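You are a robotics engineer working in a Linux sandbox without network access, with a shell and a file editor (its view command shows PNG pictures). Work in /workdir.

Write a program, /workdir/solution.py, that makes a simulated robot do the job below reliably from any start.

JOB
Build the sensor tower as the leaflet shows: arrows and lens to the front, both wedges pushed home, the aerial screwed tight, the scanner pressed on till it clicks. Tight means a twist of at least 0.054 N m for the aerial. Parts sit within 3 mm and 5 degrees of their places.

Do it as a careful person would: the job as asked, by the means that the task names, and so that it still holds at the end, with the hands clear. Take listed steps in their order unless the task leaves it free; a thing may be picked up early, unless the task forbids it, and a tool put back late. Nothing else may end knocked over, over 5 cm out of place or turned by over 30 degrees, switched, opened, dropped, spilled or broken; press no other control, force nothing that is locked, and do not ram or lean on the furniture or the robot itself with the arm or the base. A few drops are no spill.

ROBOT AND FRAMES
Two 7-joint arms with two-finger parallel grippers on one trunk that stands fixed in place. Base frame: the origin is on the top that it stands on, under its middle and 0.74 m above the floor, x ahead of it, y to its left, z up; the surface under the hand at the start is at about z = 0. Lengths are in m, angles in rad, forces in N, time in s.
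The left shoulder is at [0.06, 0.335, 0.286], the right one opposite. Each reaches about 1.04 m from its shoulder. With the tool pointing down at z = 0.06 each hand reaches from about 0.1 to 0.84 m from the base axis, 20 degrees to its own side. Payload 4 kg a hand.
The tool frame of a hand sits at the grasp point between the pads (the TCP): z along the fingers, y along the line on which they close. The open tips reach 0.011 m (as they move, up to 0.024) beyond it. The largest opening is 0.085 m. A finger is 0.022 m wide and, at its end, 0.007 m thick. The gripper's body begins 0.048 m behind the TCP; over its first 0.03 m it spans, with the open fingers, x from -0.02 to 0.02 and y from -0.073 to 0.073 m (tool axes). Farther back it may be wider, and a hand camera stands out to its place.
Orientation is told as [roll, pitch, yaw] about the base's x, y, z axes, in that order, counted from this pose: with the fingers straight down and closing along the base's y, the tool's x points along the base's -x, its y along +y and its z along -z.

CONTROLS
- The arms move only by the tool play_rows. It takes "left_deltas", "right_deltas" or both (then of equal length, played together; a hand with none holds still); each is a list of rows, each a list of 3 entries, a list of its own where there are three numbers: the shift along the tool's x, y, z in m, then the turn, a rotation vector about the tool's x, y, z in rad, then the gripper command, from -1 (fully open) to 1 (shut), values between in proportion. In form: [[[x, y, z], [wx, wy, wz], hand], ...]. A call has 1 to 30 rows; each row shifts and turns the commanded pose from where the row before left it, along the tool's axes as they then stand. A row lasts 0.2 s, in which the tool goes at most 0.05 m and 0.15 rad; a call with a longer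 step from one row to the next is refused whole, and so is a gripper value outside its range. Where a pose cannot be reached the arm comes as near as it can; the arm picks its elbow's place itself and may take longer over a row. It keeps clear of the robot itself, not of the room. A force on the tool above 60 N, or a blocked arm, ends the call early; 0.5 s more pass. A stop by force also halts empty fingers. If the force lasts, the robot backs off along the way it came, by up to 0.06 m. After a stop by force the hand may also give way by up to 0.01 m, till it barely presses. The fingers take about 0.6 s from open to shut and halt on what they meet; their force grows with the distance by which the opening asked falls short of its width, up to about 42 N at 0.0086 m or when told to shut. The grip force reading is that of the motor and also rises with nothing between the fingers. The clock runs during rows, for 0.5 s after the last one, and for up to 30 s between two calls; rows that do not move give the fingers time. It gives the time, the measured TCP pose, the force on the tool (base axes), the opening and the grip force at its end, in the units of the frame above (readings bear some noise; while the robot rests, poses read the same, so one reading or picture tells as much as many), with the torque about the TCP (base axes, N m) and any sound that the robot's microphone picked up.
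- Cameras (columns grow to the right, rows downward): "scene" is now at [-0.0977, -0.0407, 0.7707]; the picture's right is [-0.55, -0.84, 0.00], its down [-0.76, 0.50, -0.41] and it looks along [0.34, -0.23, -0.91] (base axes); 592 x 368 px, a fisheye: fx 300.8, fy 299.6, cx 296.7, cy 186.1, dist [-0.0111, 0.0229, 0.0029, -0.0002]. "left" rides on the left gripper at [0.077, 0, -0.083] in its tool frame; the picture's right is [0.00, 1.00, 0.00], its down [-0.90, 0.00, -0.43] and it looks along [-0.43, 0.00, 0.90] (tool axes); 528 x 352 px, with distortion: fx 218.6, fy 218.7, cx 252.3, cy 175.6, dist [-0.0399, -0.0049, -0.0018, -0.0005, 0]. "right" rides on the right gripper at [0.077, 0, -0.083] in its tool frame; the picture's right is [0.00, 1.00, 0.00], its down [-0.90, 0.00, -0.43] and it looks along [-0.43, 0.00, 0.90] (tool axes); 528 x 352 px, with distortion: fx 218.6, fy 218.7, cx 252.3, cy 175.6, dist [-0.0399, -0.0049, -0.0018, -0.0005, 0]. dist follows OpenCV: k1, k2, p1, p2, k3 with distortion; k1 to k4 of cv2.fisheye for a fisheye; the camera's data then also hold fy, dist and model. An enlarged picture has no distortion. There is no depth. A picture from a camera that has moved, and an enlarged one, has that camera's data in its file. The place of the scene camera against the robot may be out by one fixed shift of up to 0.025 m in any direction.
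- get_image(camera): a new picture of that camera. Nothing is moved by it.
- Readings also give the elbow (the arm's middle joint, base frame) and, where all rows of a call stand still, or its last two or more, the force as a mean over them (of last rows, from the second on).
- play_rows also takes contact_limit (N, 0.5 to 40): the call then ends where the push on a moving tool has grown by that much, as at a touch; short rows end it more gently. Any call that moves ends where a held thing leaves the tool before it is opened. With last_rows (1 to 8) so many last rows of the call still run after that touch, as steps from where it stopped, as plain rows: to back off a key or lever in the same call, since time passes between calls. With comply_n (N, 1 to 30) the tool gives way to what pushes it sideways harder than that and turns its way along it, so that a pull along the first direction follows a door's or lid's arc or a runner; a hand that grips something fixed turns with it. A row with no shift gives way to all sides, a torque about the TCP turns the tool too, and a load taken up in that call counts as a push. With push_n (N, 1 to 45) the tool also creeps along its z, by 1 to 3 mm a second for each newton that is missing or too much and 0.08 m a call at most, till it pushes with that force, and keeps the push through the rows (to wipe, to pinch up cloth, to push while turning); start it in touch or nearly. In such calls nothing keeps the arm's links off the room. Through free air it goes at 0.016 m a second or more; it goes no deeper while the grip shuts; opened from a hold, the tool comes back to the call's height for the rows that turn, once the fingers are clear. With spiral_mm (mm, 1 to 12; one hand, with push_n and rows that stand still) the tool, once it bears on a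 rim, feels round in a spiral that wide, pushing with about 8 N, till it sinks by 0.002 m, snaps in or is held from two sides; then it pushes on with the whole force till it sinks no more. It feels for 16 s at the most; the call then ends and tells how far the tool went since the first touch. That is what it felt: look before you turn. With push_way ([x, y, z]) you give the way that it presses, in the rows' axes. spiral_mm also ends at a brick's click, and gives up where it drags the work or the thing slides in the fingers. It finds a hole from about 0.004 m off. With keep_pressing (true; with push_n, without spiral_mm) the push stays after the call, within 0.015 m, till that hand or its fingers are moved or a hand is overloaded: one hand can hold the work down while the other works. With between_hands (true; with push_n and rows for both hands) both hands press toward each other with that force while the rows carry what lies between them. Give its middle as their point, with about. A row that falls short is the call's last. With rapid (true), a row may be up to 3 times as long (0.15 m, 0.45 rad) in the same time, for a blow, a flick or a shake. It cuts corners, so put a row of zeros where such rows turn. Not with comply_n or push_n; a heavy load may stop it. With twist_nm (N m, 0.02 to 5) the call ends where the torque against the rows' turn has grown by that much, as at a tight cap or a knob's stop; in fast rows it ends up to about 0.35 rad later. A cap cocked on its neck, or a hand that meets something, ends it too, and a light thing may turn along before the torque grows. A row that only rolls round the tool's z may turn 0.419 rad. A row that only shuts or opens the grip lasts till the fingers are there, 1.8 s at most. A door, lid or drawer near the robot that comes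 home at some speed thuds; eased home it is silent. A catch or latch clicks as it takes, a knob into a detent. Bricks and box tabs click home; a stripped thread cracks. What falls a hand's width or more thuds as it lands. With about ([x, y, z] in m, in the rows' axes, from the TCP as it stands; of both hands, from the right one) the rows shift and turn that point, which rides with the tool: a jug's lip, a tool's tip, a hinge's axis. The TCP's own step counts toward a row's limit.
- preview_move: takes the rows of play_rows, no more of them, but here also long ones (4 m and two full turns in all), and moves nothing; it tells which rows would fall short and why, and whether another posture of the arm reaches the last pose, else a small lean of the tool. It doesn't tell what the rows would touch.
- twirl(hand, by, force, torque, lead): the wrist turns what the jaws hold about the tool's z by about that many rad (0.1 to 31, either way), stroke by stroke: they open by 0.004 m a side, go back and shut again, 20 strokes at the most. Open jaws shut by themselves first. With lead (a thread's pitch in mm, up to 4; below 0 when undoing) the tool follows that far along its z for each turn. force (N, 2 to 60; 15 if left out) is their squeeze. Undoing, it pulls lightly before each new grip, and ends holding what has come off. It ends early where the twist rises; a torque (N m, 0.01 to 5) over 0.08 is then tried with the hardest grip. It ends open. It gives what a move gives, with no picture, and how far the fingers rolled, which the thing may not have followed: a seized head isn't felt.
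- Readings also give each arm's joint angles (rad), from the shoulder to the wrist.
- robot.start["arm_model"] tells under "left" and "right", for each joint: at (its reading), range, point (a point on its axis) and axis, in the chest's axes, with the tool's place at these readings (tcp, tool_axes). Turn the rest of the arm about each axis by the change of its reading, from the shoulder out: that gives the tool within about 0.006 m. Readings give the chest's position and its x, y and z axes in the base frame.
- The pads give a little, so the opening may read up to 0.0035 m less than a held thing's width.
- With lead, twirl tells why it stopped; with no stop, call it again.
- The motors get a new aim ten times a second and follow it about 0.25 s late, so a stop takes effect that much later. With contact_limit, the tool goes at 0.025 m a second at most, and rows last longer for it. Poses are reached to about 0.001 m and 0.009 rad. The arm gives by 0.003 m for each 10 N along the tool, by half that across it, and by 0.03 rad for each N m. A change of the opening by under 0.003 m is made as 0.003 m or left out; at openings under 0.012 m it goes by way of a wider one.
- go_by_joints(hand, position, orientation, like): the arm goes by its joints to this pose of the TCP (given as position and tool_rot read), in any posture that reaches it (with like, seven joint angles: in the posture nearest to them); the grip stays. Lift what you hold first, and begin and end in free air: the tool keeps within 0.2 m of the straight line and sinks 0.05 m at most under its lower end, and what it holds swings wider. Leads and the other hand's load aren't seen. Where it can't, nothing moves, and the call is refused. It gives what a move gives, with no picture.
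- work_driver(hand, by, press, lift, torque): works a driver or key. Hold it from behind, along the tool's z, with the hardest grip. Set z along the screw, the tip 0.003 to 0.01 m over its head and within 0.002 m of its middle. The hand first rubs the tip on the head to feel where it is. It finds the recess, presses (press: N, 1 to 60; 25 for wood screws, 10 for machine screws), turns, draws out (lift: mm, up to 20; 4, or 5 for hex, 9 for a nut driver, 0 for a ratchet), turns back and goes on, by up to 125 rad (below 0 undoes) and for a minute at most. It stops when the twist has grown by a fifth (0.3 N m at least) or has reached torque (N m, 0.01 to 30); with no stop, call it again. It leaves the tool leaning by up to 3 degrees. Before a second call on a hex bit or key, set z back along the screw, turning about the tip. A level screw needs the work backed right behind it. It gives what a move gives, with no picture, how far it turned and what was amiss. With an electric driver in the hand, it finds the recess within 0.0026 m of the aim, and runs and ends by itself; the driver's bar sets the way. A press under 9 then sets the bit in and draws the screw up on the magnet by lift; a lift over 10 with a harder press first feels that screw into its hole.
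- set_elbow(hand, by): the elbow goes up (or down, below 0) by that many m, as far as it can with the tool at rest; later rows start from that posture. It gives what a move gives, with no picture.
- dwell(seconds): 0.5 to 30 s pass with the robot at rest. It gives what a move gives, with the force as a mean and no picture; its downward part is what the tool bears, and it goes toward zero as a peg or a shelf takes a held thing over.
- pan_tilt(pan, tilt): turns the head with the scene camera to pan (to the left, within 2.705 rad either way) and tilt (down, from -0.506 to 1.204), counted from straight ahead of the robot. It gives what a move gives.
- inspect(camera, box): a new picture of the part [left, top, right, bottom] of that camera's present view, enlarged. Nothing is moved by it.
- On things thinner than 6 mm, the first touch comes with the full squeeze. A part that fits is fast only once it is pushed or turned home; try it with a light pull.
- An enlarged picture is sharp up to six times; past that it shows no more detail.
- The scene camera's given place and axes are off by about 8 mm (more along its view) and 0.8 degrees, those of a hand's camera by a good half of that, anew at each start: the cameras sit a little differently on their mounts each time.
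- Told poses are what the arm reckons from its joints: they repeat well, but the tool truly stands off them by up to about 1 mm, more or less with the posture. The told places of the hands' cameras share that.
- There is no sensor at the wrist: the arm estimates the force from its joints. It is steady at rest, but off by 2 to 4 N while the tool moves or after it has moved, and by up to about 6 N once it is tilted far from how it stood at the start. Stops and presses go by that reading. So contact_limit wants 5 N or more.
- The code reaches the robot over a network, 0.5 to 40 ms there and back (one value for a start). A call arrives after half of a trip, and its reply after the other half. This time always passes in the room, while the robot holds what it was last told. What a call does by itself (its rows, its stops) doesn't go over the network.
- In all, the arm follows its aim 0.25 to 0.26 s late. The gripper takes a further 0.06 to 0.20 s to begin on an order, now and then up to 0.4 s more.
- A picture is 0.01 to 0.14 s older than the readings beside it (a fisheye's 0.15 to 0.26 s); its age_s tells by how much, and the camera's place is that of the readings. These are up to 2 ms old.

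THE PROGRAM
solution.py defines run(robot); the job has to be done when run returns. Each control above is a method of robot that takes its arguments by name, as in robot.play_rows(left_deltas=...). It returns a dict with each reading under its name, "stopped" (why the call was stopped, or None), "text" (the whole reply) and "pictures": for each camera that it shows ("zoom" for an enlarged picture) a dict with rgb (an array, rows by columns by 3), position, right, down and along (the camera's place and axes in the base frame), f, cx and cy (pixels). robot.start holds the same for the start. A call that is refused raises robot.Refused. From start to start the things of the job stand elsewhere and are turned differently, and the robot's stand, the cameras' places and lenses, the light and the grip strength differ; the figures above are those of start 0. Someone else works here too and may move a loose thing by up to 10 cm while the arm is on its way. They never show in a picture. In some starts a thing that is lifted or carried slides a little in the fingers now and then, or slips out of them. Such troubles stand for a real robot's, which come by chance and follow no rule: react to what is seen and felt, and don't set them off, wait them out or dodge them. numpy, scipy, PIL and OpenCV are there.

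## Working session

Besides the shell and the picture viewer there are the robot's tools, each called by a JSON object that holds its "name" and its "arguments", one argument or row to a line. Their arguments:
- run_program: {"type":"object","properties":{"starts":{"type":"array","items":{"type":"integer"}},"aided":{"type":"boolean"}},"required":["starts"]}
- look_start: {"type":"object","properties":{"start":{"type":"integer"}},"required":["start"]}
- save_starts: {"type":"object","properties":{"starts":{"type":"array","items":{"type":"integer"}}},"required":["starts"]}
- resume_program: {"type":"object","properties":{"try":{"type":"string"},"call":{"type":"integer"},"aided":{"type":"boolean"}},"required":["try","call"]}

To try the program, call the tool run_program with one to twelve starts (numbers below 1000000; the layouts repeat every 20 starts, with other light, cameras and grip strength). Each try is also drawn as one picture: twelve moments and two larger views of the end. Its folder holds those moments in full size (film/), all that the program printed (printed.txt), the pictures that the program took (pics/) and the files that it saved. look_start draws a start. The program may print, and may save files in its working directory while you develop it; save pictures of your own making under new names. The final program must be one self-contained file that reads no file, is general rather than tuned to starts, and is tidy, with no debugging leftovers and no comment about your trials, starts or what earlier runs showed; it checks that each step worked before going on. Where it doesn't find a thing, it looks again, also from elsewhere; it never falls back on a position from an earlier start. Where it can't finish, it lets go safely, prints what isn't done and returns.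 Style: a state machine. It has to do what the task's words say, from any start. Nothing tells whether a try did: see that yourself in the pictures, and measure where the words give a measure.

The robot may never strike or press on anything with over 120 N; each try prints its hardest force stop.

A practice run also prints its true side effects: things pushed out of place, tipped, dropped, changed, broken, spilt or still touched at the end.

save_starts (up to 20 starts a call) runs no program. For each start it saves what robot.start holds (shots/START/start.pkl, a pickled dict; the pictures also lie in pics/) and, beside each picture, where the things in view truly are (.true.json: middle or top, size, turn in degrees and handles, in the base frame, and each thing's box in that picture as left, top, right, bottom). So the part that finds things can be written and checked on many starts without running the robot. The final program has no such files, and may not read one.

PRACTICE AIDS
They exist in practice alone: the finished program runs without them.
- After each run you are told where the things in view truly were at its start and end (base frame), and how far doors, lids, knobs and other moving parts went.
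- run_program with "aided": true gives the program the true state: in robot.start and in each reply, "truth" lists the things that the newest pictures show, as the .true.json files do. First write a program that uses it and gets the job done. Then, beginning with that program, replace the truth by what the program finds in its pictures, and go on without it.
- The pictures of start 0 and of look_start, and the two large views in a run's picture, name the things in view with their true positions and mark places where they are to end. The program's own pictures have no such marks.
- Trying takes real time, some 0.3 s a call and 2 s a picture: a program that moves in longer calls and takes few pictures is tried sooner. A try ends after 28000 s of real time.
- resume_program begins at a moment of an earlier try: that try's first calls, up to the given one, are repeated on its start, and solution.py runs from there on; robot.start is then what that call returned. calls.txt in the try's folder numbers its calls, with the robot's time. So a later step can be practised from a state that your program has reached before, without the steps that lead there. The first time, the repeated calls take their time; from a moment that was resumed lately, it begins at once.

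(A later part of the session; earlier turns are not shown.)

```bash
cd /workdir && ls && wc -l dev/*.py | tail -30 && cat build.py
```

```text
bak
build.py
bx.py
cal0.pkl
dev
m.png
m2.png
mont.py
pics
runs
shots
show.py
solution.py
start0
t1.py
t10.py
t11.py
t12.py
t13.py
t2.py
t20.py
t21.py
t22.py
t23.py
t24.py
t25.py
t26.py
t27.py
t28.py
t3.py
t4.py
t5.py
t6.py
t7.py
t8.py
t9.py
tab.py
th.py
   274 dev/a_geom.py
   199 dev/b_parts.py
   316 dev/c_vision.py
   189 dev/d_arm.py
   128 dev/dbg.py
    32 dev/e1.py
    36 dev/e2.py
    46 dev/e3.py
    63 dev/e4.py
     8 dev/e5.py
    43 dev/e6.py
   305 dev/e_world.py
   283 dev/f_sight.py
   443 dev/g_job.py
    14 dev/hdr.py
    42 dev/kin0.py
    56 dev/lib0.py
    29 dev/meas.py
    92 dev/vis1.py
    14 dev/x1.py
    15 dev/x2.py
    34 dev/x3.py
    15 dev/x4.py
  2676 total
import sys,re
mods=['hdr','a_geom','b_parts','c_vision','d_arm','e_world','f_sight','g_job']
src=''.join(open(f'/workdir/dev/{m}.py').read() for m in mods)
if 'final' in sys.argv:
    src=''.join(l for l in src.splitlines(True) if not l.rstrip().endswith('#DBG'))
else:
    dbg=open('/workdir/dev/dbg.py').read()
    opts=[a for a in sys.argv[1:] if a.startswith('{')]; sys.argv=[a for a in sys.argv if not a.startswith('{')]
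    if opts: dbg=dbg.replace('DROPS = {}','DROPS = '+opts[0])
    if len(sys.argv)>2: dbg=dbg.replace('RESUME = None',f'RESUME = ("{sys.argv[1]}", {sys.argv[2]})')
    src+='\n\n'+dbg
open('/workdir/solution.py','w').write(src)
compile(src,'s','exec'); print(len(src.splitlines()),'lines')
```

```bash
cd /workdir && cat dev/g_job.py
```

```text
# ---------------------------------------------------------------- the job

TOUCH = 7  # the push, in N, that counts as a touch
SEATED = 0.0015  # how near to its seat a part has to come before it is let go
TWIST, PITCH = 0.08, 1.0  # the aerial's torque in N m, and its thread in mm
PATIENCE = 8  # how many mishaps are borne with one part
CLOSE = 0.02  # the reach of a close look at a part that has been found


class Job:
    """The state machine: each state is a method that returns the next state, or None at the end."""

    def __init__(self, robot):
        self.link = Link(robot)
        self.arms = [Arm(self.link, name) for name in ("left", "right")]
        self.world = World(self.arms)
        self.sight = Sight(self.link, self.world)
        self.arm = None  # the arm that isn't parked
        self.part = self.plan = self.tool = self.goal = None
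        self.hold = None  # the pose of the part in the tool frame while it is held
        self.mishaps, self.inspected = collections.Counter(), False

    def run(self):
        state = self.begin
        state = resumed(self) or state  #DBG
        while state:
            trace_state(self, state)  #DBG
            try:
                state = state()
            except Exception as trouble:
                print(f"{state.__name__}: {trouble}")
                note("!!", trouble); trace_trouble(self, trouble)  #DBG
                self.mishaps[self.part] += 1
                if state in (self.give_up, self.park):
                    state = self.report
                else:
                    state = self.recover if self.mishaps[self.part] <= PATIENCE else self.give_up

    # ---- moves that the states share

    def swing(self, arm, q, splits=3):
        try:
            arrived = arm.swing(q)
        except self.link.robot.Refused:
            if not splits:
                raise
            self.swing(arm, (arm.q + q) / 2, splits - 1)
            return self.swing(arm, q, splits - 1)
        if not arrived:
            raise Trouble(f"the arm was stopped: {self.link.reply['stopped']}")

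    def travel(self, q):
        load = [] if self.hold is None else [(self.part.shape, self.hold)]
        path = None if q is None else self.world.route(self.arm, q, self.arm.gap, load and self.part, load)
        if path is None:
            raise Trouble("there is no free way")
        for posture in path:
            self.swing(self.arm, posture)

    def use(self, arm):
        """Parks the arm in use unless it is this one."""
        if self.arm and self.arm is not arm:
            self.travel(self.arm.PARKED)
        self.arm = arm

    def ease(self, *legs, limit=TOUCH):
        if not self.arm.glide(*legs, contact_limit=limit):
            raise Trouble(f"the hand was stopped: {self.link.reply['stopped']}")

    def holding(self):
        return abs(self.arm.gap - self.plan.grip.width + MM) < 0.003 and self.arm.grip == 1

    def check_hold(self):
        if not self.holding():
            raise Trouble(f"the {self.part.name} isn't in the fingers")

    def let_go(self, width):
        """Opens the fingers from this width and draws the hand back."""
        self.arm.set_gap(width + DROP_SPARE)
        self.hold = None
        self.ease((self.arm.aim @ shift(z=-HOVER), 0.005), limit=12)

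    def look_round(self, centre, half):
        """Pictures of the space round this place from three sides, by the hand that gets round it best."""
        world, views = self.world, []
        rounds = [(arm, world.vantages(arm, centre, min(0.35, 0.2 + half), 3)) for arm in self.arms]
        arm, postures = max(rounds, key=lambda pair: np.ptp([q[6] for q in pair[1]] or [0]) + (pair[0] is self.arm))
        for q in postures:
            self.use(arm)
            self.travel(q)
            if not views:
                self.sight.view_tower(arm)
            views.append(arm.look(square(*centre[:2], half, centre[2], centre[2])))
        return views

    def measure(self):
        """Looks at the held part and the tower together, and renews the goal."""
        arm, part, world = self.arm, self.part, self.world
        self.check_hold()
        self.hold = self.sight.held(arm, part, self.hold, self.plan.grip)
        base = self.sight.mates(arm, part, self.hold)
        if base is None:
            raise Trouble("the tower isn't where it was")
        self.goal = world.seat(part, self.goal.turn, base)

    def way(self):
        return self.goal.T[:3, :3] @ self.part.kind.way

    def short(self):
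        """How far the held part still is from its seat."""
        return (self.goal.T - self.arm.T @ self.hold)[:3, 3] @ self.way()

    def lined_up(self, short):
        """The tool's pose with the held part this far before its seat."""
        return shift(*-short * self.way()) @ self.goal.T @ inv(self.hold)

    def advance(self, limit):
        """Moves the part on towards its seat till it touches, slowly where it may meet something."""
        start, short = self.arm.aim, self.short()
        marks = [(mark + margin, step) for mark in [*self.part.kind.entries, 0.0]
                 for margin, step in ((0.005, 0.004), (-0.003, 0.001))]
        legs = []
        for left, step in marks:
            if left < min([short] + [gone for gone, _ in legs]):
                legs.append((left, step))
        self.arm.glide(*((shift(*self.way() * (short - left)) @ start, step) for left, step in legs),
                       contact_limit=limit)
        note("   advanced", round(self.short() / MM, 1), O6(self.goal.T, self.arm.T @ self.hold))  #DBG
        self.check_hold()

    def press(self, rows, force, **options):
        self.arm.stand(rows, push_n=force, push_way=(self.way() @ self.arm.T[:3, :3]).tolist(), **options)
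        note("   pressed", round(self.short() / MM, 1), O6(self.goal.T, self.arm.T @ self.hold))  #DBG
        self.check_hold()

    # ---- getting to know the workplace

    def begin(self):
        self.use(None)
        for arm in self.arms:
            self.swing(arm, arm.PARKED)
        self.sight.room()
        self.sight.survey()
        return self.calibrate

    def calibrate(self):
        """Looks at the base from several sides with each hand, to learn how the cameras sit."""
        world = self.world
        for arm in self.arms:
            self.use(arm)
            seen = []
            for q in world.vantages(arm, world.base[:3, 3], 0.3, 3):
                self.travel(q)
                view = arm.look(corners_of([(BASE, world.base)], 0.03))
                start = refit(view, world.tower(), world.base, 0.03, world.around(), 6)[1]
                found = fit([view], world.tower(), start, [0.005] * 3 + [0.02] * 3, 0.004, world.around())
                note("   calibrate", round(found.support, 2), P6(found.T))  #DBG
                if found.support > 0.7:
                    seen.append((view, found))
                    world.base = levelled(found.T)
            if len(seen) < 2:
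                raise Trouble("the base isn't seen from the hand")
            self.sight.calibrate_hand(arm, seen)
        self.use(None)
        self.sight.calibrate_head()
        return self.survey

    def survey(self):
        """Looks over the table from the head, with both arms out of the way."""
        self.use(None)
        self.sight.loose_parts(self.sight.survey())
        return self.choose

    def search(self):
        """Follows the next lead to a missing part with a hand's camera. The last leads are all over the table."""
        world, part = self.world, self.part
        if not part.leads:
            part.leads = [(np.array([x, y, 0.02]), 0.15) for y in (-0.14, 0.14, -0.42, 0.42) for x in (0.25, 0.05, 0.48)]
            self.mishaps[part] += PATIENCE // 3
            if self.mishaps[part] > PATIENCE:
                raise Trouble(f"the {part.name} isn't in sight")
        centre, reach = part.leads.pop(0)
        views = self.look_round(centre, max(0.06, reach + part.shape.radius))
        T = self.sight.hunt(views, part, centre, reach) if len(views) > 1 else None
        if T is None:
            return self.search
        if reach > CLOSE:
            part.leads.insert(0, (apply(T, part.shape.middle), CLOSE))
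            return self.search
        if world.in_place(part, T) and not part.kind.stop:
            part.spot, part.done = part.seat @ world.entry(part, T)[0].turn, True
        else:
            part.T = T
        part.leads, part.berth = [], None
        return self.choose

    # ---- fetching a part

    def choose(self):
        """Takes the leaflet's next step and plans it."""
        world = self.world
        part = next((part for part in world.parts if not part.done), None)
        if part is None:
            return self.park if self.inspected else self.inspect
        self.part, self.plan = part, None
        if part.T is None:
            return self.search
        self.plan = next(itertools.chain(world.direct(part, part.T, self.arm), world.staged(part, self.arm)), None)
        if self.plan is None:
            raise Trouble(f"there is no way to take the {part.name}")
        self.goal = self.plan.goal
        return self.approach

    def approach(self):
        """Brings the open hand over the part and measures it from there."""
        arm, grip, pick = self.plan[:3]
        part, planned = self.part, self.part.T
        self.use(arm)
        arm.set_gap(grip.width + PICK_SPARE)
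        self.travel(self.world.posture(arm, pick.T @ shift(z=-HOVER), pick.swivel))
        if not self.sight.loose(arm, part, True):
            raise Trouble(f"the {part.name} isn't where it was")
        distance, angle = apart(planned, part.T)
        self.tool = part.T @ inv(planned) @ pick.T
        if distance > 0.015 or angle > 15 * DEG or self.world.pick_room(part, self.tool, grip.width) < 0:
            return self.choose
        return self.grasp

    def grasp(self):
        arm, part, nominal = self.arm, self.part, inv(self.tool) @ self.part.T
        arm.glide((self.tool @ shift(z=-HOVER), 0.01))
        self.ease((self.tool @ shift(z=-0.03), 0.005), (self.tool, 0.003))
        if not self.sight.loose(arm, part, False):
            raise Trouble(f"the {part.name} isn't between the fingers")
        arm.glide((part.T @ inv(nominal), 0.002))
        arm.set_gap(0)
        self.check_hold()
        x, _, z, _, pitch, _ = offset(arm.T, part.T @ inv(nominal))
        self.hold = pose((x, 0, z), (0, pitch, 0)) @ nominal
        goal, short = self.world.entry(part, part.T)
        if short > part.kind.entries[0] + 0.003:
            return self.lift
        self.goal = goal
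        self.measure()
        return self.slide_in if part.shape is WEDGE else self.sink

    def lift(self):
        self.ease((shift(z=LIFT) @ self.arm.aim, 0.004), limit=15)
        self.part.T = self.part.berth = None
        return self.carry

    def carry(self):
        self.check_hold()
        self.travel(self.world.posture(self.arm, self.goal.over @ inv(self.hold), self.plan.place.swivel))
        return self.set_down if self.goal.turn is None else self.lower

    def set_down(self):
        """Puts the part on the table, to be taken anew."""
        arm, part = self.arm, self.part
        self.check_hold()
        self.hold = self.sight.held(arm, part, self.hold, self.plan.grip)
        tool = self.goal.T @ inv(self.hold)
        arm.glide((shift(z=0.008) @ tool, 0.005), (shift(z=-0.003) @ tool, 0.001), contact_limit=TOUCH)
        part.T = self.goal.T
        self.let_go(self.plan.grip.width)
        return self.choose

    # ---- building it in

    def lower(self):
        """Brings the part from above the tower to just before where it goes in."""
        self.measure()
        self.arm.glide((self.goal.over @ inv(self.hold), 0.005))
        self.ease((self.goal.near @ inv(self.hold), 0.005))
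        self.measure()
        self.arm.glide((self.goal.near @ inv(self.hold), 0.002))
        return self.slide_in if self.part.shape is WEDGE else self.sink

    def arrived(self):
        """Whether the held part has gone in as far as it goes by just sinking."""
        if self.short() > self.part.kind.stop + SEATED:
            self.measure()
        return self.short() < self.part.kind.stop + SEATED

    def sink(self):
        """Lowers the part onto its seat. Where it catches, it is pushed, felt into place, and tried a little aside."""
        steps = (lambda: self.advance(8), lambda: self.press(3, 10), lambda: self.press(5, 10, spiral_mm=3))
        for x, y in ((0, 0), (1, 0), (-1, 0), (0, 1), (0, -1), (0, 0)):
            for step in steps if x == y else steps[:2]:
                step()
                if self.arrived():
                    return {AERIAL: self.screw_on, SCANNER: self.press_on}.get(self.part.shape, self.release)
            self.arm.glide((shift(x * MM, y * MM) @ self.lined_up(self.short() + 0.003), 0.002))
        raise Trouble(f"the {self.part.name} doesn't go in")

    def slide_in(self):
        """Starts a wedge through its tab. The light tower would slide along unfelt, so this goes by sight."""
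        stop = self.part.kind.stop
        if self.short() > stop:
            self.arm.glide((shift(z=0.8 * MM) @ self.lined_up(stop), 0.002), contact_limit=10)
            self.measure()
        note("   slid", round(self.short() / MM, 1), O6(self.goal.T, self.arm.T @ self.hold))  #DBG
        if self.short() > stop + 0.003:
            raise Trouble(f"the {self.part.name} doesn't go in")
        return self.release

    def screw_on(self):
        """Twirls the aerial till it is tight at a fresh grip, too."""
        arm, part = self.arm, self.part
        self.hold, part.T = None, self.goal.T
        for _ in range(5):
            reply = self.link.call("twirl", hand=arm.name, by=28.0, force=20, torque=TWIST, lead=PITCH)
            arm.aim, arm.grip = arm.T, 1 - 2 * arm.gap / FULL_GAP
            if arm.gap < self.plan.grip.width / 2:
                break
            if "twist" in str(reply["stopped"]) and reply["fingers rolled"] < 1.5:
                return self.release
        raise Trouble(f"the {part.name} doesn't get tight")

    def press_on(self):
        """Presses the scanner on its boss, harder and harder, till it clicks."""
        for force in (15, 20, 24, 28, 33, 38):
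            if not self.link.clicked:
                self.press(6, force)
        if not self.link.clicked:
            raise Trouble(f"the {self.part.name} doesn't click")
        return self.release

    def release(self):
        part = self.part
        part.spot, part.T, part.berth = part.seat @ self.goal.turn, None, None
        if part.shape is WEDGE:
            part.spot = part.seat @ shift(x=max(0.0, self.short()))
        self.let_go(self.plan.grip.width)
        return self.pinch if part.shape is WEDGE else self.verify

    def pinch(self):
        """Squeezes a wedge's head against its tab: that pushes it home without pushing the tower."""
        world, part = self.world, self.part
        gap = PINCHES[0].width + 2 * apart(part.seat, part.spot)[0] + 0.012
        picks = [(arm, grip, stop) for arm in self.arms
                 for grip, stop in world.picks(part, world.base @ part.seat, arm, PINCHES)
                 if world.hand_room(line(stop.T, stop.T @ shift(z=-HOVER)), [gap], part) > 0]
        if not picks:
            raise Trouble(f"there is no way to push the {part.name} home")
        arm, grip, stop = min(picks, key=lambda pick: 10 * lean_of(pick[2].T @ DOWN) + 3 * (pick[0] is not self.arm)
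                              + np.abs(pick[2].q - pick[0].q).max())
        self.use(arm)
        arm.set_gap(gap)
        self.travel(world.posture(arm, stop.T @ shift(z=-0.05), stop.swivel))
        self.sight.view_tower(arm)
        tool = world.base @ part.seat @ grip.T
        arm.glide((tool @ shift(z=-0.05), 0.005))
        self.ease((tool, 0.003))
        arm.set_gap(0)
        if abs(arm.gap - grip.width) > 1.2 * MM:
            raise Trouble(f"the {part.name} isn't home")
        part.spot = part.seat
        self.let_go(grip.width + 0.004)
        return self.verify

    def verify(self):
        """Checks with the hand clear that the part sits in its place; in doubt, from several sides."""
        part, sight = self.part, self.sight
        if not (sight.sits([sight.view_tower(self.arm)], part) or sight.sits(self.round_tower(), part)):
            raise Trouble(f"the {part.name} isn't in its place")
        part.done = True
        return self.choose

    def round_tower(self):
        return self.look_round(apply(self.world.base, (0, 0, 0.1)), 0.1)

    # ---- mishaps and the end

    def recover(self):
        """Gets the hand clear after a mishap. A part that doesn't stay in the hand has to be found anew."""
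        arm, part, world = self.arm, self.part, self.world
        if part is None:
            return self.begin
        if self.plan:
            part.doubts[self.plan.arm, self.plan.grip] += 1
        last = part.T if part.spot is None else world.base @ part.spot
        if self.hold is not None:
            last = arm.T @ self.hold
            if self.holding() and world.entry(part, last)[1] > part.kind.entries[0] - 0.003:
                return self.withdraw
        near = arm and (self.hold is not None or world.hand_room([arm.T], [arm.gap]) < 0.02)
        if last is not None:
            part.lose(last)
        if near:
            self.let_go(arm.gap if arm.grip == 1 else arm.gap - DROP_SPARE)
        return self.survey

    def withdraw(self):
        """Takes the held part away from the tower, finds that again and plans anew."""
        arm, part, world, grip = self.arm, self.part, self.world, self.plan.grip
        held = arm.aim @ self.hold
        if self.goal.turn is not None and apart(held, self.goal.T)[0] < 0.1:
            out = shift(*self.way() * min(0, self.short() - part.kind.entries[0] - 0.005)) @ arm.aim
            self.ease((out, 0.003), (shift(z=self.goal.over[2, 3] + 0.02 - (out @ self.hold)[2, 3]) @ out, 0.005),
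                      limit=20)
        elif held[2, 3] < 0.15:
            self.ease((shift(z=0.04) @ arm.aim, 0.004), limit=20)
        self.sight.tower([arm.look(), self.sight.scene(square(0.28, 0, 0.48))])
        choices = [world.seats(part)] * (grip in part.kind.grips and self.mishaps[part] % 2)
        for goals in choices + [world.landings(part, [rest]) for rest in part.kind.rests]:
            plan = world.onward(part, arm, grip, goals)
            if plan:
                self.plan, self.goal = plan, plan.goal
                return self.carry
        raise Trouble(f"there is no place for the {part.name}")

    def inspect(self):
        """Looks the top of the finished tower over."""
        self.inspected, self.plan = True, None
        views = self.round_tower()
        for self.part in self.world.parts[7:]:
            if not self.sight.sits(views, self.part):
                raise Trouble(f"the {self.part.name} isn't in its place")
        return self.park

    def give_up(self):
        """Lowers what is held till it rests on something, lets go and parks the arm."""
        if self.hold is not None and self.holding():
            drop = corners_of([(self.part.shape, self.arm.T @ self.hold)])[:, 2].min() + 0.003
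            self.arm.glide((shift(z=-drop) @ self.arm.aim, 0.003), contact_limit=TOUCH)
            self.let_go(self.plan.grip.width)
        self.hold = None
        return self.park

    def park(self):
        self.use(None)
        return self.report

    def report(self):
        left = [part.name for part in self.world.parts if not part.done]
        print("Not done: " + ", ".join(left) if left else "The tower is built.")


def run(robot):
    Job(robot).run()
```

```bash
cd /workdir && cat dev/hdr.py dev/a_geom.py dev/b_parts.py
```

```text
import collections
import functools
import heapq
import itertools
import math

import cv2
import numpy as np
from scipy import ndimage
from scipy.optimize import least_squares
from scipy.sparse.csgraph import shortest_path
from scipy.spatial.transform import Rotation


# ---------------------------------------------------------------- geometry
# A pose is a 4x4 matrix. Shapes are drawn in mm; everything else is in m.

MM = 0.001
DEG = math.pi / 180
UP = np.array([0.0, 0.0, 1.0])
HERE = np.eye(4)


def pose(at=(0, 0, 0), turn=(0, 0, 0)):
    """A pose from a place and a rotation vector."""
    return frame(at, cv2.Rodrigues(np.array(turn, float))[0])


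def frame(at, axes):
    T = np.eye(4)
    T[:3, :3], T[:3, 3] = axes, at
    return T


def shift(x=0.0, y=0.0, z=0.0):
    return frame((x, y, z), np.eye(3))


def turn(x=0.0, y=0.0, z=0.0):
    return pose(turn=(x, y, z))


def flat(x, y, z, yaw):
    return pose((x, y, z), (0, 0, yaw))


def inv(T):
    return frame(-T[:3, :3].T @ T[:3, 3], T[:3, :3].T)


def apply(T, points):
    return np.asarray(points) @ T[:3, :3].T + T[:3, 3]


def rotvec(T):
    return Rotation.from_matrix(T[:3, :3]).as_rotvec()


def offset(A, B):
    """The shift and the turn from pose A to pose B, in A's axes."""
    D = inv(A) @ B
    return np.r_[D[:3, 3], rotvec(D)]


def moved(T, by):
    """The pose that lies at this offset from T."""
    return T @ pose(by[:3], by[3:])


def apart(A, B):
    """The distance and the angle between two poses."""
    by = offset(A, B)
    return np.linalg.norm(by[:3]), np.linalg.norm(by[3:])


def line(start, goal, step=0.008):
    """Poses from start to goal, at most a step (and three times as many rad) apart."""
    whole = offset(start, goal)
    count = math.ceil(max(np.linalg.norm(whole[:3]), np.linalg.norm(whole[3:]) / 3, 1e-9) / step)
    return [moved(start, whole * k / count) for k in range(count + 1)]


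def yaw_of(T):
    return math.atan2(T[1, 0], T[0, 0])


def levelled(T):
    return flat(*T[:2, 3], 0, yaw_of(T))


def lean_of(T):
    return math.acos(np.clip(T[2, 2], -1, 1))


def wrap(angle):
    return (angle + math.pi) % (2 * math.pi) - math.pi


def unit(v):
    return v / (np.linalg.norm(v, axis=-1, keepdims=True) + 1e-12)


def bare(points):
    """Points as balls of no size."""
    return np.c_[points, np.zeros(len(points))]


def rect(x0, x1, y0, y1, radius=0.0):
    if not radius:
        return [(x0, y0), (x1, y0), (x1, y1), (x0, y1)]
    r = radius
    centres = [(x1 - r, y0 + r), (x1 - r, y1 - r), (x0 + r, y1 - r), (x0 + r, y0 + r)]
    return [(x + r * math.cos(a), y + r * math.sin(a)) for k, (x, y) in enumerate(centres)
            for a in np.linspace(k - 1, k, 5) * math.pi / 2]


def disc(radius, x=0.0, y=0.0, sides=32):
    return [(x + radius * math.sin(a), y + radius * math.cos(a))
            for a in np.arange(sides) * 2 * math.pi / sides]


def mirrored(half):
    """A whole outline from its half at x > 0."""
    return list(half) + [(-x, y) for x, y in reversed(half) if x]


class Prism:
    """An outline with holes, drawn out along the x, y or z axis; with no depth it is a print.
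    With a soft top, the edge round that shows only on the silhouette."""

    AXES = {"z": np.eye(3), "y": np.eye(3)[:, [0, 2, 1]], "x": np.eye(3)[:, [1, 2, 0]]}

    def __init__(self, colour, outline, low, high, axis="z", holes=(), bevel=0.0, soft_top=False):
        self.colour, self.axes, self.bevel, self.soft_top = colour, self.AXES[axis], bevel * MM, soft_top
        self.low, self.high, self.solid = low * MM, high * MM, high > low
        self.rings = []
        for k, ring in enumerate([outline, *holes]):
            anticlockwise = cv2.contourArea(np.float32(ring), True) > 0
            self.rings.append(MM * np.array(ring if anticlockwise == (k == 0) else ring[::-1], float))
        self.starts = np.vstack(self.rings)
        self.ends = np.vstack([np.roll(ring, -1, 0) for ring in self.rings])
        self.box = np.c_[[self.starts.min(0), self.starts.max(0)], [self.low, self.high]]

    def edges(self):
        """Rows of: start, end, the normals of the two faces, bevel, whether it lies in a smooth face."""
        rows = []
        for ring in self.rings:
            run = unit(np.roll(ring, -1, 0) - ring)
            out = np.c_[run[:, 1], -run[:, 0], np.zeros(len(ring))]
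            for i, (a, b) in enumerate(zip(ring, np.roll(ring, -1, 0))):
                if not self.solid:
                    rows.append([*a, self.high, *b, self.high, *UP, *unit(UP + 1e-3 * out[i]), 0, 0])
                    continue
                rows.append([*a, self.high, *b, self.high, *UP, *out[i], self.bevel, self.soft_top])
                rows.append([*a, self.low, *b, self.low, *-UP, *out[i], self.bevel, 0])
                convex = run[i - 1, 0] * run[i, 1] > run[i - 1, 1] * run[i, 0]
                smooth = run[i - 1] @ run[i] > 0.85
                rows.append([*a, self.low, *a, self.high, *out[i - 1], *out[i],
                             self.bevel * (convex and not smooth), smooth])
        rows = np.array(rows, float)
        rows[:, :12] = (rows[:, :12].reshape(-1, 3) @ self.axes.T).reshape(-1, 12)
        return rows

    def skin(self, spacing):
        """Evenly spread rows of a point on the faces and its normal."""
        def spread(a, b):
            n = max(1, round(np.linalg.norm(b - a) / spacing))
            return np.linspace(a, b, 2 * n + 1)[1::2]

        grid = np.array(list(itertools.product(*(spread(*self.box[:, k]) for k in (0, 1)))))
        caps = [(self.high, UP), (self.low, -UP)][:1 + self.solid]
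        rows = [[*p, z, *normal] for p in grid[self.covers(grid)] for z, normal in caps]
        if self.solid:
            run = self.ends - self.starts
            passed = np.cumsum(np.linalg.norm(run, axis=1))
            for s in spread(0.0, passed[-1]):
                k = np.searchsorted(passed, s)
                way = unit(run[k])
                rows += [[*self.ends[k] - way * (passed[k] - s), z, way[1], -way[0], 0]
                         for z in spread(self.low, self.high)]
        return (np.reshape(rows, (-1, 3)) @ self.axes.T).reshape(-1, 6)

    def covers(self, flat_points):
        """Which points of the outline's plane lie in the outline."""
        p, a, b = flat_points[:, None], self.starts, self.ends
        spans = (a[:, 1] > p[..., 1]) != (b[:, 1] > p[..., 1])
        x = a[:, 0] + (p[..., 1] - a[:, 1]) * (b[:, 0] - a[:, 0]) / (b[:, 1] - a[:, 1] + 1e-15)
        return (spans & (p[..., 0] < x)).sum(1) % 2 == 1

    def distance(self, points, radii):
        """How far these balls are from the prism; below 0 where they reach into it."""
        p = points @ self.axes
        beyond = np.maximum(self.box[0] - p, p - self.box[1])
        gap = np.linalg.norm(np.maximum(beyond, 0), axis=1) - radii
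        near = np.flatnonzero(gap < 0.03)
        if len(near):
            run, to = self.ends - self.starts, p[near, None, :2] - self.starts
            along = np.clip((to * run).sum(2) / (run * run).sum(1), 0, 1)
            side = np.linalg.norm(to - along[..., None] * run, axis=2).min(1)
            both = np.c_[np.where(self.covers(p[near, :2]), -side, side), beyond[near, 2]]
            gap[near] = np.linalg.norm(np.maximum(both, 0), axis=1) + np.minimum(both.max(1), 0) - radii[near]
        return gap

    def blocks(self, points, eye):
        """Which lines of sight from the points to the eye pass through this prism."""
        def side(origin, way, q):
            return way[..., 0] * (q[..., 1] - origin[..., 1]) - way[..., 1] * (q[..., 0] - origin[..., 0])

        hit = np.zeros(len(points), bool)
        p = points @ self.axes
        sight = eye @ self.axes - p
        t = (self.box[:, None] - p) / np.where(np.abs(sight) < 1e-9, 1e-9, sight)
        enter, leave = np.maximum(t.min(0).max(1), 0), np.minimum(t.max(0).min(1), 1)
        near = np.flatnonzero(enter <= leave)
        if len(near):
            u, v = ((p[near, :2] + sight[near, :2] * at[near, None])[:, None] for at in (enter, leave))
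            a, b = self.starts, self.ends
            crosses = (side(a, b - a, u) * side(a, b - a, v) < 0) & (side(u, v - u, a) * side(u, v - u, b) < 0)
            hit[near] = crosses.any(1) | self.covers((u + v)[:, 0] / 2)
        return hit


class Shape:
    """A thing made of prisms; the first one gives its main colour."""

    def __init__(self, *prisms):
        self.prisms, self.colour = prisms, prisms[0].colour
        rows = np.vstack([prism.edges() for prism in prisms])
        self.a, self.b, self.n1, self.n2 = (rows[:, k:k + 3] for k in (0, 3, 6, 9))
        self.bevel, self.smooth = rows[:, 12], rows[:, 13] > 0
        self.box = np.array([np.minimum(self.a, self.b).min(0), np.maximum(self.a, self.b).max(0)])
        self.middle, self.radius = self.box.mean(0), np.linalg.norm(np.ptp(self.box, axis=0)) / 2
        self.corners = np.array(list(itertools.product(*self.box.T)))

    def skin(self):
        """Points spread over the faces, their normals and their colours."""
        rows = [prism.skin(min(self.radius / 7, np.ptp(prism.box, axis=0).max() / (5 if prism.solid else 12)))
                for prism in self.prisms]
        colours = np.concatenate([[prism.colour] * len(r) for prism, r in zip(self.prisms, rows)])
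        return *np.hsplit(np.vstack(rows), 2), colours

    def cloud(self):
        """Points that cover the faces densely."""
        return np.vstack([prism.skin(2 * MM)[:, :3] for prism in self.prisms])

    def wire(self):
        """Points on the edges, one in each cell of a 6 mm grid."""
        edge, part = self.along_edges(4 * MM)
        points = np.vstack([self.a, self.a[edge] + (self.b - self.a)[edge] * part[:, None]])
        return points[np.unique(np.round(points / (6 * MM)), axis=0, return_index=True)[1]]

    def distance(self, points, radii):
        return np.min([prism.distance(points, radii) for prism in self.prisms if prism.solid], axis=0)

    def blocks(self, points, eye):
        return np.any([prism.blocks(points, eye) for prism in self.prisms], axis=0)

    def along_edges(self, spacing):
        """Evenly spread places on the edges, as edge numbers and fractions."""
        counts = np.maximum(1, np.round(np.linalg.norm(self.b - self.a, axis=1) / spacing)).astype(int)
        edge = np.repeat(np.arange(len(counts)), counts)
        return edge, (np.arange(len(edge)) - (np.cumsum(counts) - counts)[edge] + 0.5) / counts[edge]

    def outline(self, spacing, eye):
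        """Points on the edges that show from the eye, the edges' directions, the ways out of the thing,
        and which points lie on the silhouette."""
        edge, part = self.along_edges(spacing)
        run = self.b[edge] - self.a[edge]
        length = np.linalg.norm(run, axis=1)
        point, run = self.a[edge] + run * part[:, None], unit(run)
        n1, n2, sight = self.n1[edge], self.n2[edge], unit(eye - point)
        face1, face2 = (n1 * sight).sum(1) > 0, (n2 * sight).sum(1) > 0
        rim = face1 != face2
        mid, across = unit(n1 + n2), unit(np.cross(run, sight))
        across *= np.where((across * np.where(rim[:, None], mid, n2 - n1)).sum(1) < 0, -1, 1)[:, None]
        inset = mid / (mid * n1).sum(1, keepdims=True)
        rounded = point + self.bevel[edge, None] * (np.where(rim[:, None], across, mid) - inset)
        sparse = np.diff(np.floor(np.cumsum(np.minimum(length / spacing, 1))), prepend=0) > 0
        shows = np.where(self.smooth[edge], rim, face1 | face2) & sparse
        shows[shows] = ~self.blocks((point + 0.25 * MM * (mid + sight))[shows], eye)
        return rounded[shows], run[shows], across[shows], rim[shows]


def block(x0, x1, y0, y1, z0, z1, colour="grey"):
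    return Prism(colour, rect(x0, x1, y0, y1), z0, z1)


# ---------------------------------------------------------------- the kit
# Each shape has its foot at z = 0 and its front towards -y.

BASE = Shape(
    Prism("blue", rect(-95, 95, -85, 85, 10), 4, 16.6, bevel=0.3,
          holes=[rect(x - 6.9, x + 6.9, y - 12.75, y + 12.75) for x in (-45, 45) for y in (-21.1, 21.1)]),
    Prism("black", rect(-25.6, 25.6, -18.6, 18.6), 16.6, 21.7, holes=[rect(-22.6, 22.6, -15.6, 15.6)]),
    Prism("cream", mirrored([(0, -82), (9, -70), (3.2, -70), (3.2, -60)]), 16.65, 16.65))
GYRO = Shape(
    Prism("red", rect(-22, 22, -15, 15), 0, 22, bevel=1.0),
    Prism("white", mirrored([(0, -11), (9, 2), (3.1, 2), (3.1, 11.3)]), 22.05, 22.05))
WALL = Shape(Prism("blue", mirrored(
    [(9.1, 12), (9.1, 1.5), (10.6, 0), (31.4, 0), (32.9, 1.5), (32.9, 12), (64, 12), (64, 82), (53.1, 82),
     (51.9, 80.8), (51.9, 46.5), (38.1, 46.5), (38.1, 80.8), (36.9, 82), (17.9, 82), (17.9, 114.7),
     (15.9, 116.7)]), -6.3, 6.3, "y", holes=[rect(-7, 7, 93.8, 104.5)], bevel=0.3))
PANEL_HALF = [(36.9, 0), (38.1, 1.2), (38.1, 35.5), (51.9, 35.5), (51.9, 1.2), (53.1, 0), (64, 0), (64, 69.9)]
REAR = Shape(Prism("blue", mirrored(PANEL_HALF), -6.3, 6.3, "y", holes=[rect(-22, 22, 40, 56.2, 3)], bevel=0.3))
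FRONT = Shape(Prism("blue", mirrored(PANEL_HALF + [(14.8, 69.9), (13.6, 68.7), (13.6, 39.7)]), -6.3, 6.3, "y",
                    bevel=0.3))
CAMERA = Shape(
    Prism("grey", mirrored([(19.8, -13), (19.8, -0.7), (13.1, -0.7), (13.1, 13.05), (19.8, 13.05), (19.8, 18)]),
          0, 28.6, bevel=0.8),
    Prism("black", disc(8, 0, 11.5, 24), -18, -13, "y", bevel=0.8))
ROOF = Shape(
    Prism("blue", rect(-80, 80, -62, 62, 8), 0, 12.6, bevel=0.3,
          holes=[rect(x - 6.95, x + 6.95, -18.65, 18.65) for x in (-45, 45)]),
    Prism("black", disc(15.15), 12.6, 24, bevel=1.2),
    Prism("brass", disc(5.85, 56, 46, 6), 12.6, 16),
    Prism("brass", disc(3, 56, 46, 16), 16, 24.6, bevel=1.0))
WEDGE = Shape(Prism("yellow", [(18, 0), (18, 26), (4.1, 26), (4.1, 9.8), (-8.9, 9.8), (-18, 6), (-18, 1.5), (-16, 0)],
                    -6.3, 6.3, "y", bevel=0.8))
AERIAL = Shape(
    *(Prism("black", disc(radius, sides=24), low, high, soft_top=True)
      for radius, low, high in ((5.7, 13, 28), (5.25, 26, 43.5), (3.9, 41, 64), (3.55, 62, 84), (2.1, 82, 85.5))),
    Prism("brass", disc(6.7, sides=24), 0, 13, bevel=0.5, soft_top=True))
SCANNER = Shape(
    Prism("black", disc(27), 0, 22.2, holes=[disc(15.4)]),
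    Prism("black", disc(24.3), 22.2, 46.5, bevel=3.0),
    Prism("orange", disc(24.6), 24.1, 27.2))
HOLDER = Shape(
    block(-90, 90, -100, 100, 0, 12, "wood"),
    *(block(-51, 21, y + side - 4, y + side + 4, 12, 34, "wood") for y in (-75, -25, 25, 75) for side in (-11, 11)))
LEAFLET = Shape(Prism("white", [(-96.5, 0), (96.5, 0), (96.5, 3), (45, 265), (42, 265)], -210, 210, "x"))
TABLE = Shape(Prism("table", rect(-400, 400, -600, 600), 0, 0))
MARKS = {BASE: Shape(BASE.prisms[2]), GYRO: Shape(GYRO.prisms[1]), ROOF: Shape(*ROOF.prisms[2:])}  # tell the way round


# The gripper, in the tool frame. The balls (x, y, z, radius) go round its body, its cameras and the wrist.
FULL_GAP = 0.085
PALM = Shape(block(-21, 21, -32, 32, -78, -56))
DOWN = frame((0, 0, 0), np.diag([-1.0, 1.0, -1.0]))
HAND_BALLS = MM * np.array(
    [(0, y, -68, 21) for y in (-20, 0, 20)] + [(0, 0, z, 41) for z in (-112, -135)]
    + [(0, 0, z, 46) for z in range(-160, -300, -27)] + [(82, y, -98, 23) for y in (-8, 8)]
    + [(50, 0, -105, 20), (-42, 0, -100, 23)] + [(62, y, -154, 24) for y in (-28, 0, 28)], float)


def protrusion(gap):
    """How far the fingertips reach beyond the TCP at this opening."""
    return math.sqrt(0.05715 ** 2 - (gap / 2 - 0.0055) ** 2) - 0.0325


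@functools.lru_cache(None)
def fingers(gap_mm):
    """Both fingers at this opening."""
    y, tip, shut = gap_mm / 2, protrusion(gap_mm * MM) / MM, 1 - gap_mm * MM / FULL_GAP
    knuckle = [(y + 2, tip - 37.5), (y + 14, tip - 37.5), (y + 31, tip - 47), (69 - 8 * shut, 26 * shut - 86),
               (64 - 6 * shut, 22 * shut - 94), (8, -90), (8, -72)]
    outlines = [(rect(y, y + 7, tip - 37.5, tip), 11), (rect(y + 7, y + 13, tip - 37.5, tip - 6.5), 7.5),
                (knuckle, 18), (knuckle, 6)]
    return Shape(*(Prism("black", [(side * a, b) for a, b in outline], -half, half, "x")
                   for outline, half in outlines for side in (-1, 1)))


class Grip:
    """A way to hold a part: the middle of the pads' touch, the width between them, how far the fingertips
    go beyond that middle (all in mm), and the tool's axes."""

    def __init__(self, at, width, depth, axes, cost):
        self.touch, self.width, self.cost = np.array(at) * MM, width * MM, cost
        self.T = shift(*self.touch) @ axes @ shift(z=depth * MM - protrusion(self.width))


def from_above(at, width, depth, yaws=(0, 180), leans=(0, 12, -12, 24, -24, 36, -36), cost=0.0):
    return [Grip(at, width, depth, turn(z=yaw * DEG) @ turn(y=lean * DEG) @ DOWN, cost)
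            for yaw in yaws for lean in leans]


def all_round(at, width, depth, axis):
    """The grips that close along this axis of the part, from every side."""
    onto = {"x": turn(z=90 * DEG), "y": HERE, "z": turn(x=90 * DEG)}[axis]
    return [Grip(at, width, depth, onto @ turn(y=lean * DEG) @ turn(z=flip * DEG) @ DOWN, 0.5)
            for lean in ROUND for flip in (0, 180)]


def resting(shape, up):
    """The pose of a shape that lies on z = 0 with its middle over the origin and this side of it up."""
    R = frame((0, 0, 0), Rotation.align_vectors([UP], [up])[0].as_matrix())
    return shift(*-apply(R, shape.middle)[:2], -apply(R, shape.a)[:, 2].min()) @ R


ROUND = range(0, 360, 15)
SIDES = [(0, 1, 0), (0, -1, 0), (1, 0, 0), (-1, 0, 0), (0, 0, -1)]
STEEPEST = 52 * DEG


class Kind:
    """What is the same for all parts of one kind.

    grips: those it can be built in with; shifts: further ones, good for moving it or turning it over;
    entries: the distances (mm) from its seat at which it meets what takes it; way: its way in;
    stop: the distance (mm) from its seat at which it is still to be made fast;
    turns: the yaws at which it looks the same; sides: those that may be up when it has fallen."""

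    def __init__(self, shape, grips, shifts, entries, way=(0, 0, -1), stop=0, turns=(0,), sides=SIDES):
        self.shape, self.grips, self.shifts, self.stop = shape, grips, shifts, stop * MM
        self.entries, self.way = np.array(entries) * MM, np.array(way, float)
        self.turns, self.round = [turn(z=yaw * DEG) for yaw in turns], len(turns) > 2
        self.rests = [resting(shape, up) for up in [UP, *sides]]

    def all_grips(self):
        """The grips with which nothing but the pads touches the part."""
        def free(grip):
            hand = np.vstack([HAND_BALLS, bare(fingers(round(grip.width / MM) + 2).wire)])
            return self.shape.distance(apply(grip.T, hand[:, :3]), hand[:, 3]).min() > 0
        return self.grips + [grip for grip in self.shifts if free(grip)]

    def usable(self, T, grip):
        """Whether this grip can be had on a part that lies on the table at T."""
        tool = T @ grip.T
        return (lean_of(tool @ DOWN) < STEEPEST
                and apply(tool, fingers(round(grip.width / MM)).wire)[:, 2].min() > 0.7 * MM)

    def turnings(self):
        """For each way to lie, how often the part has to be put down anew before it stands upright."""
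        usable = np.array([[any(self.usable(rest @ S, grip) for S in (self.turns if self.round else [HERE]))
                            for grip in self.all_grips] for rest in self.rests])
        return shortest_path((usable @ usable.T).astype(float), indices=0)


KINDS = {
    "gyro": Kind(
        GYRO, from_above((0, 0, 16), 30, 6.5) + from_above((0, 0, 16), 44, 6.5, (90, 270)),
        [grip for axis, width in zip("xyz", (44, 30, 22)) for grip in all_round((0, 0, 11), width, 1.5, axis)],
        [5.1]),
    "wall": Kind(
        WALL, from_above((0, 0, 107), 12.6, 14),
        all_round((0, 0, 100), 35.8, -3.5, "x") + all_round((0, 0, 100), 35.8, 4, "x")
        + [grip for x in (-50, 0, 50) for grip in all_round((x, 0, 30), 12.6, 10, "y")],
        [12], turns=(0, 180)),
    "rear panel": Kind(
        REAR, from_above((0, 0, 60), 12.6, 18),
        [grip for x in (-48, 48) for grip in all_round((x, 0, 53), 12.6, 9, "y")]
        + [grip for x in (-25, 25) for depth in (-3.5, 4) for grip in all_round((x, 0, 35), 70, depth, "z")],
        [70, 34.5], turns=(0, 180)),
    "front panel": Kind(
        FRONT, from_above((0, 0, 33), 12.6, 7.5, leans=[0])
        + from_above((22, 0, 58), 12.6, 11, cost=0.7) + from_above((-22, 0, 58), 12.6, 11, cost=0.7),
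        [grip for x in (-48, 48) for grip in all_round((x, 0, 53), 12.6, 9, "y")]
        + [grip for x in (-25, 25) for depth in (-3.5, 4) for grip in all_round((x, 0, 35), 70, depth, "z")],
        [70, 34.5], turns=(0, 180)),
    "camera": Kind(
        CAMERA, from_above((0, 2.5, 25), 31, 4),
        all_round((0, -3, 14.3), 39.6, 3, "x") + all_round((0, 2, 14.3), 28.6, 3, "z"), [30]),
    "roof": Kind(ROOF, from_above((0, 0, 19), 30.3, 5, ROUND, [0]), [], [35], sides=[]),
    "wedge": Kind(
        WEDGE, from_above((16.5, 0, 16), 12.6, 9),
        all_round((10, 0, 11), 12.6, 1.5, "y") + all_round((11, 0, 13), 26, -3.5, "z")
        + all_round((11, 0, 22), 13.9, -3.5, "x") + all_round((0, 0, 4), 36, -3.5, "x"),
        [22.1], way=(-1, 0, 0), stop=15, sides=SIDES[:3] + [(0.67, 0, -0.74)]),
    "aerial": Kind(
        AERIAL, from_above((0, 0, 32), 11.6, 7, [0], [0]), all_round((0, 0, 26), 11.6, -3.5, "y"),
        [8.6, 4], stop=4, turns=ROUND, sides=[(1, 0, 0.04)]),
    "scanner": Kind(
        SCANNER, from_above((0, 0, 37), 48.6, 8), all_round((0, 0, 15), 54, 3, "y"),
        [11.5], stop=2, turns=ROUND, sides=[(1, 0, 0), (0, 0, -1)]),
}

PINCHES = from_above((4.7, 0, 17.5), 26.5, 5.5, (90, 270), (0, 15, -15))  # on a wedge's head and the tab before it

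# The leaflet's steps in their order: name, kind, place on the base, what takes it, place on the holder.
WALLS = ["left wall", "right wall"]
STEPS = [
    ("gyro module", "gyro", shift(z=0.0166), ["base"], None),
    ("left wall", "wall", flat(-0.045, 0, 0.0046, 90 * DEG), ["base"], shift(-0.015, 0.075, 0.012)),
    ("right wall", "wall", flat(0.045, 0, 0.0046, 90 * DEG), ["base"], shift(-0.015, 0.025, 0.012)),
    ("rear panel", "rear panel", shift(0, 0.045, 0.0166), WALLS, shift(-0.015, -0.025, 0.012)),
    ("front panel", "front panel", shift(0, -0.045, 0.0166), WALLS, shift(-0.015, -0.075, 0.012)),
    ("camera", "camera", shift(0, -0.0512, 0.0564), ["front panel"], None),
    ("roof", "roof", shift(z=0.0866), WALLS, None),
    ("left wedge", "wedge", flat(-0.0472, 0, 0.0992, 180 * DEG), ["left wall"], None),
    ("right wedge", "wedge", flat(0.0472, 0, 0.0992, 0), ["right wall"], None),
    ("aerial", "aerial", shift(0.056, 0.046, 0.1026), ["roof"], shift(0.077, 0.05, 0.012)),
    ("scanner", "scanner", shift(z=0.0992), ["roof"], None),
]
```

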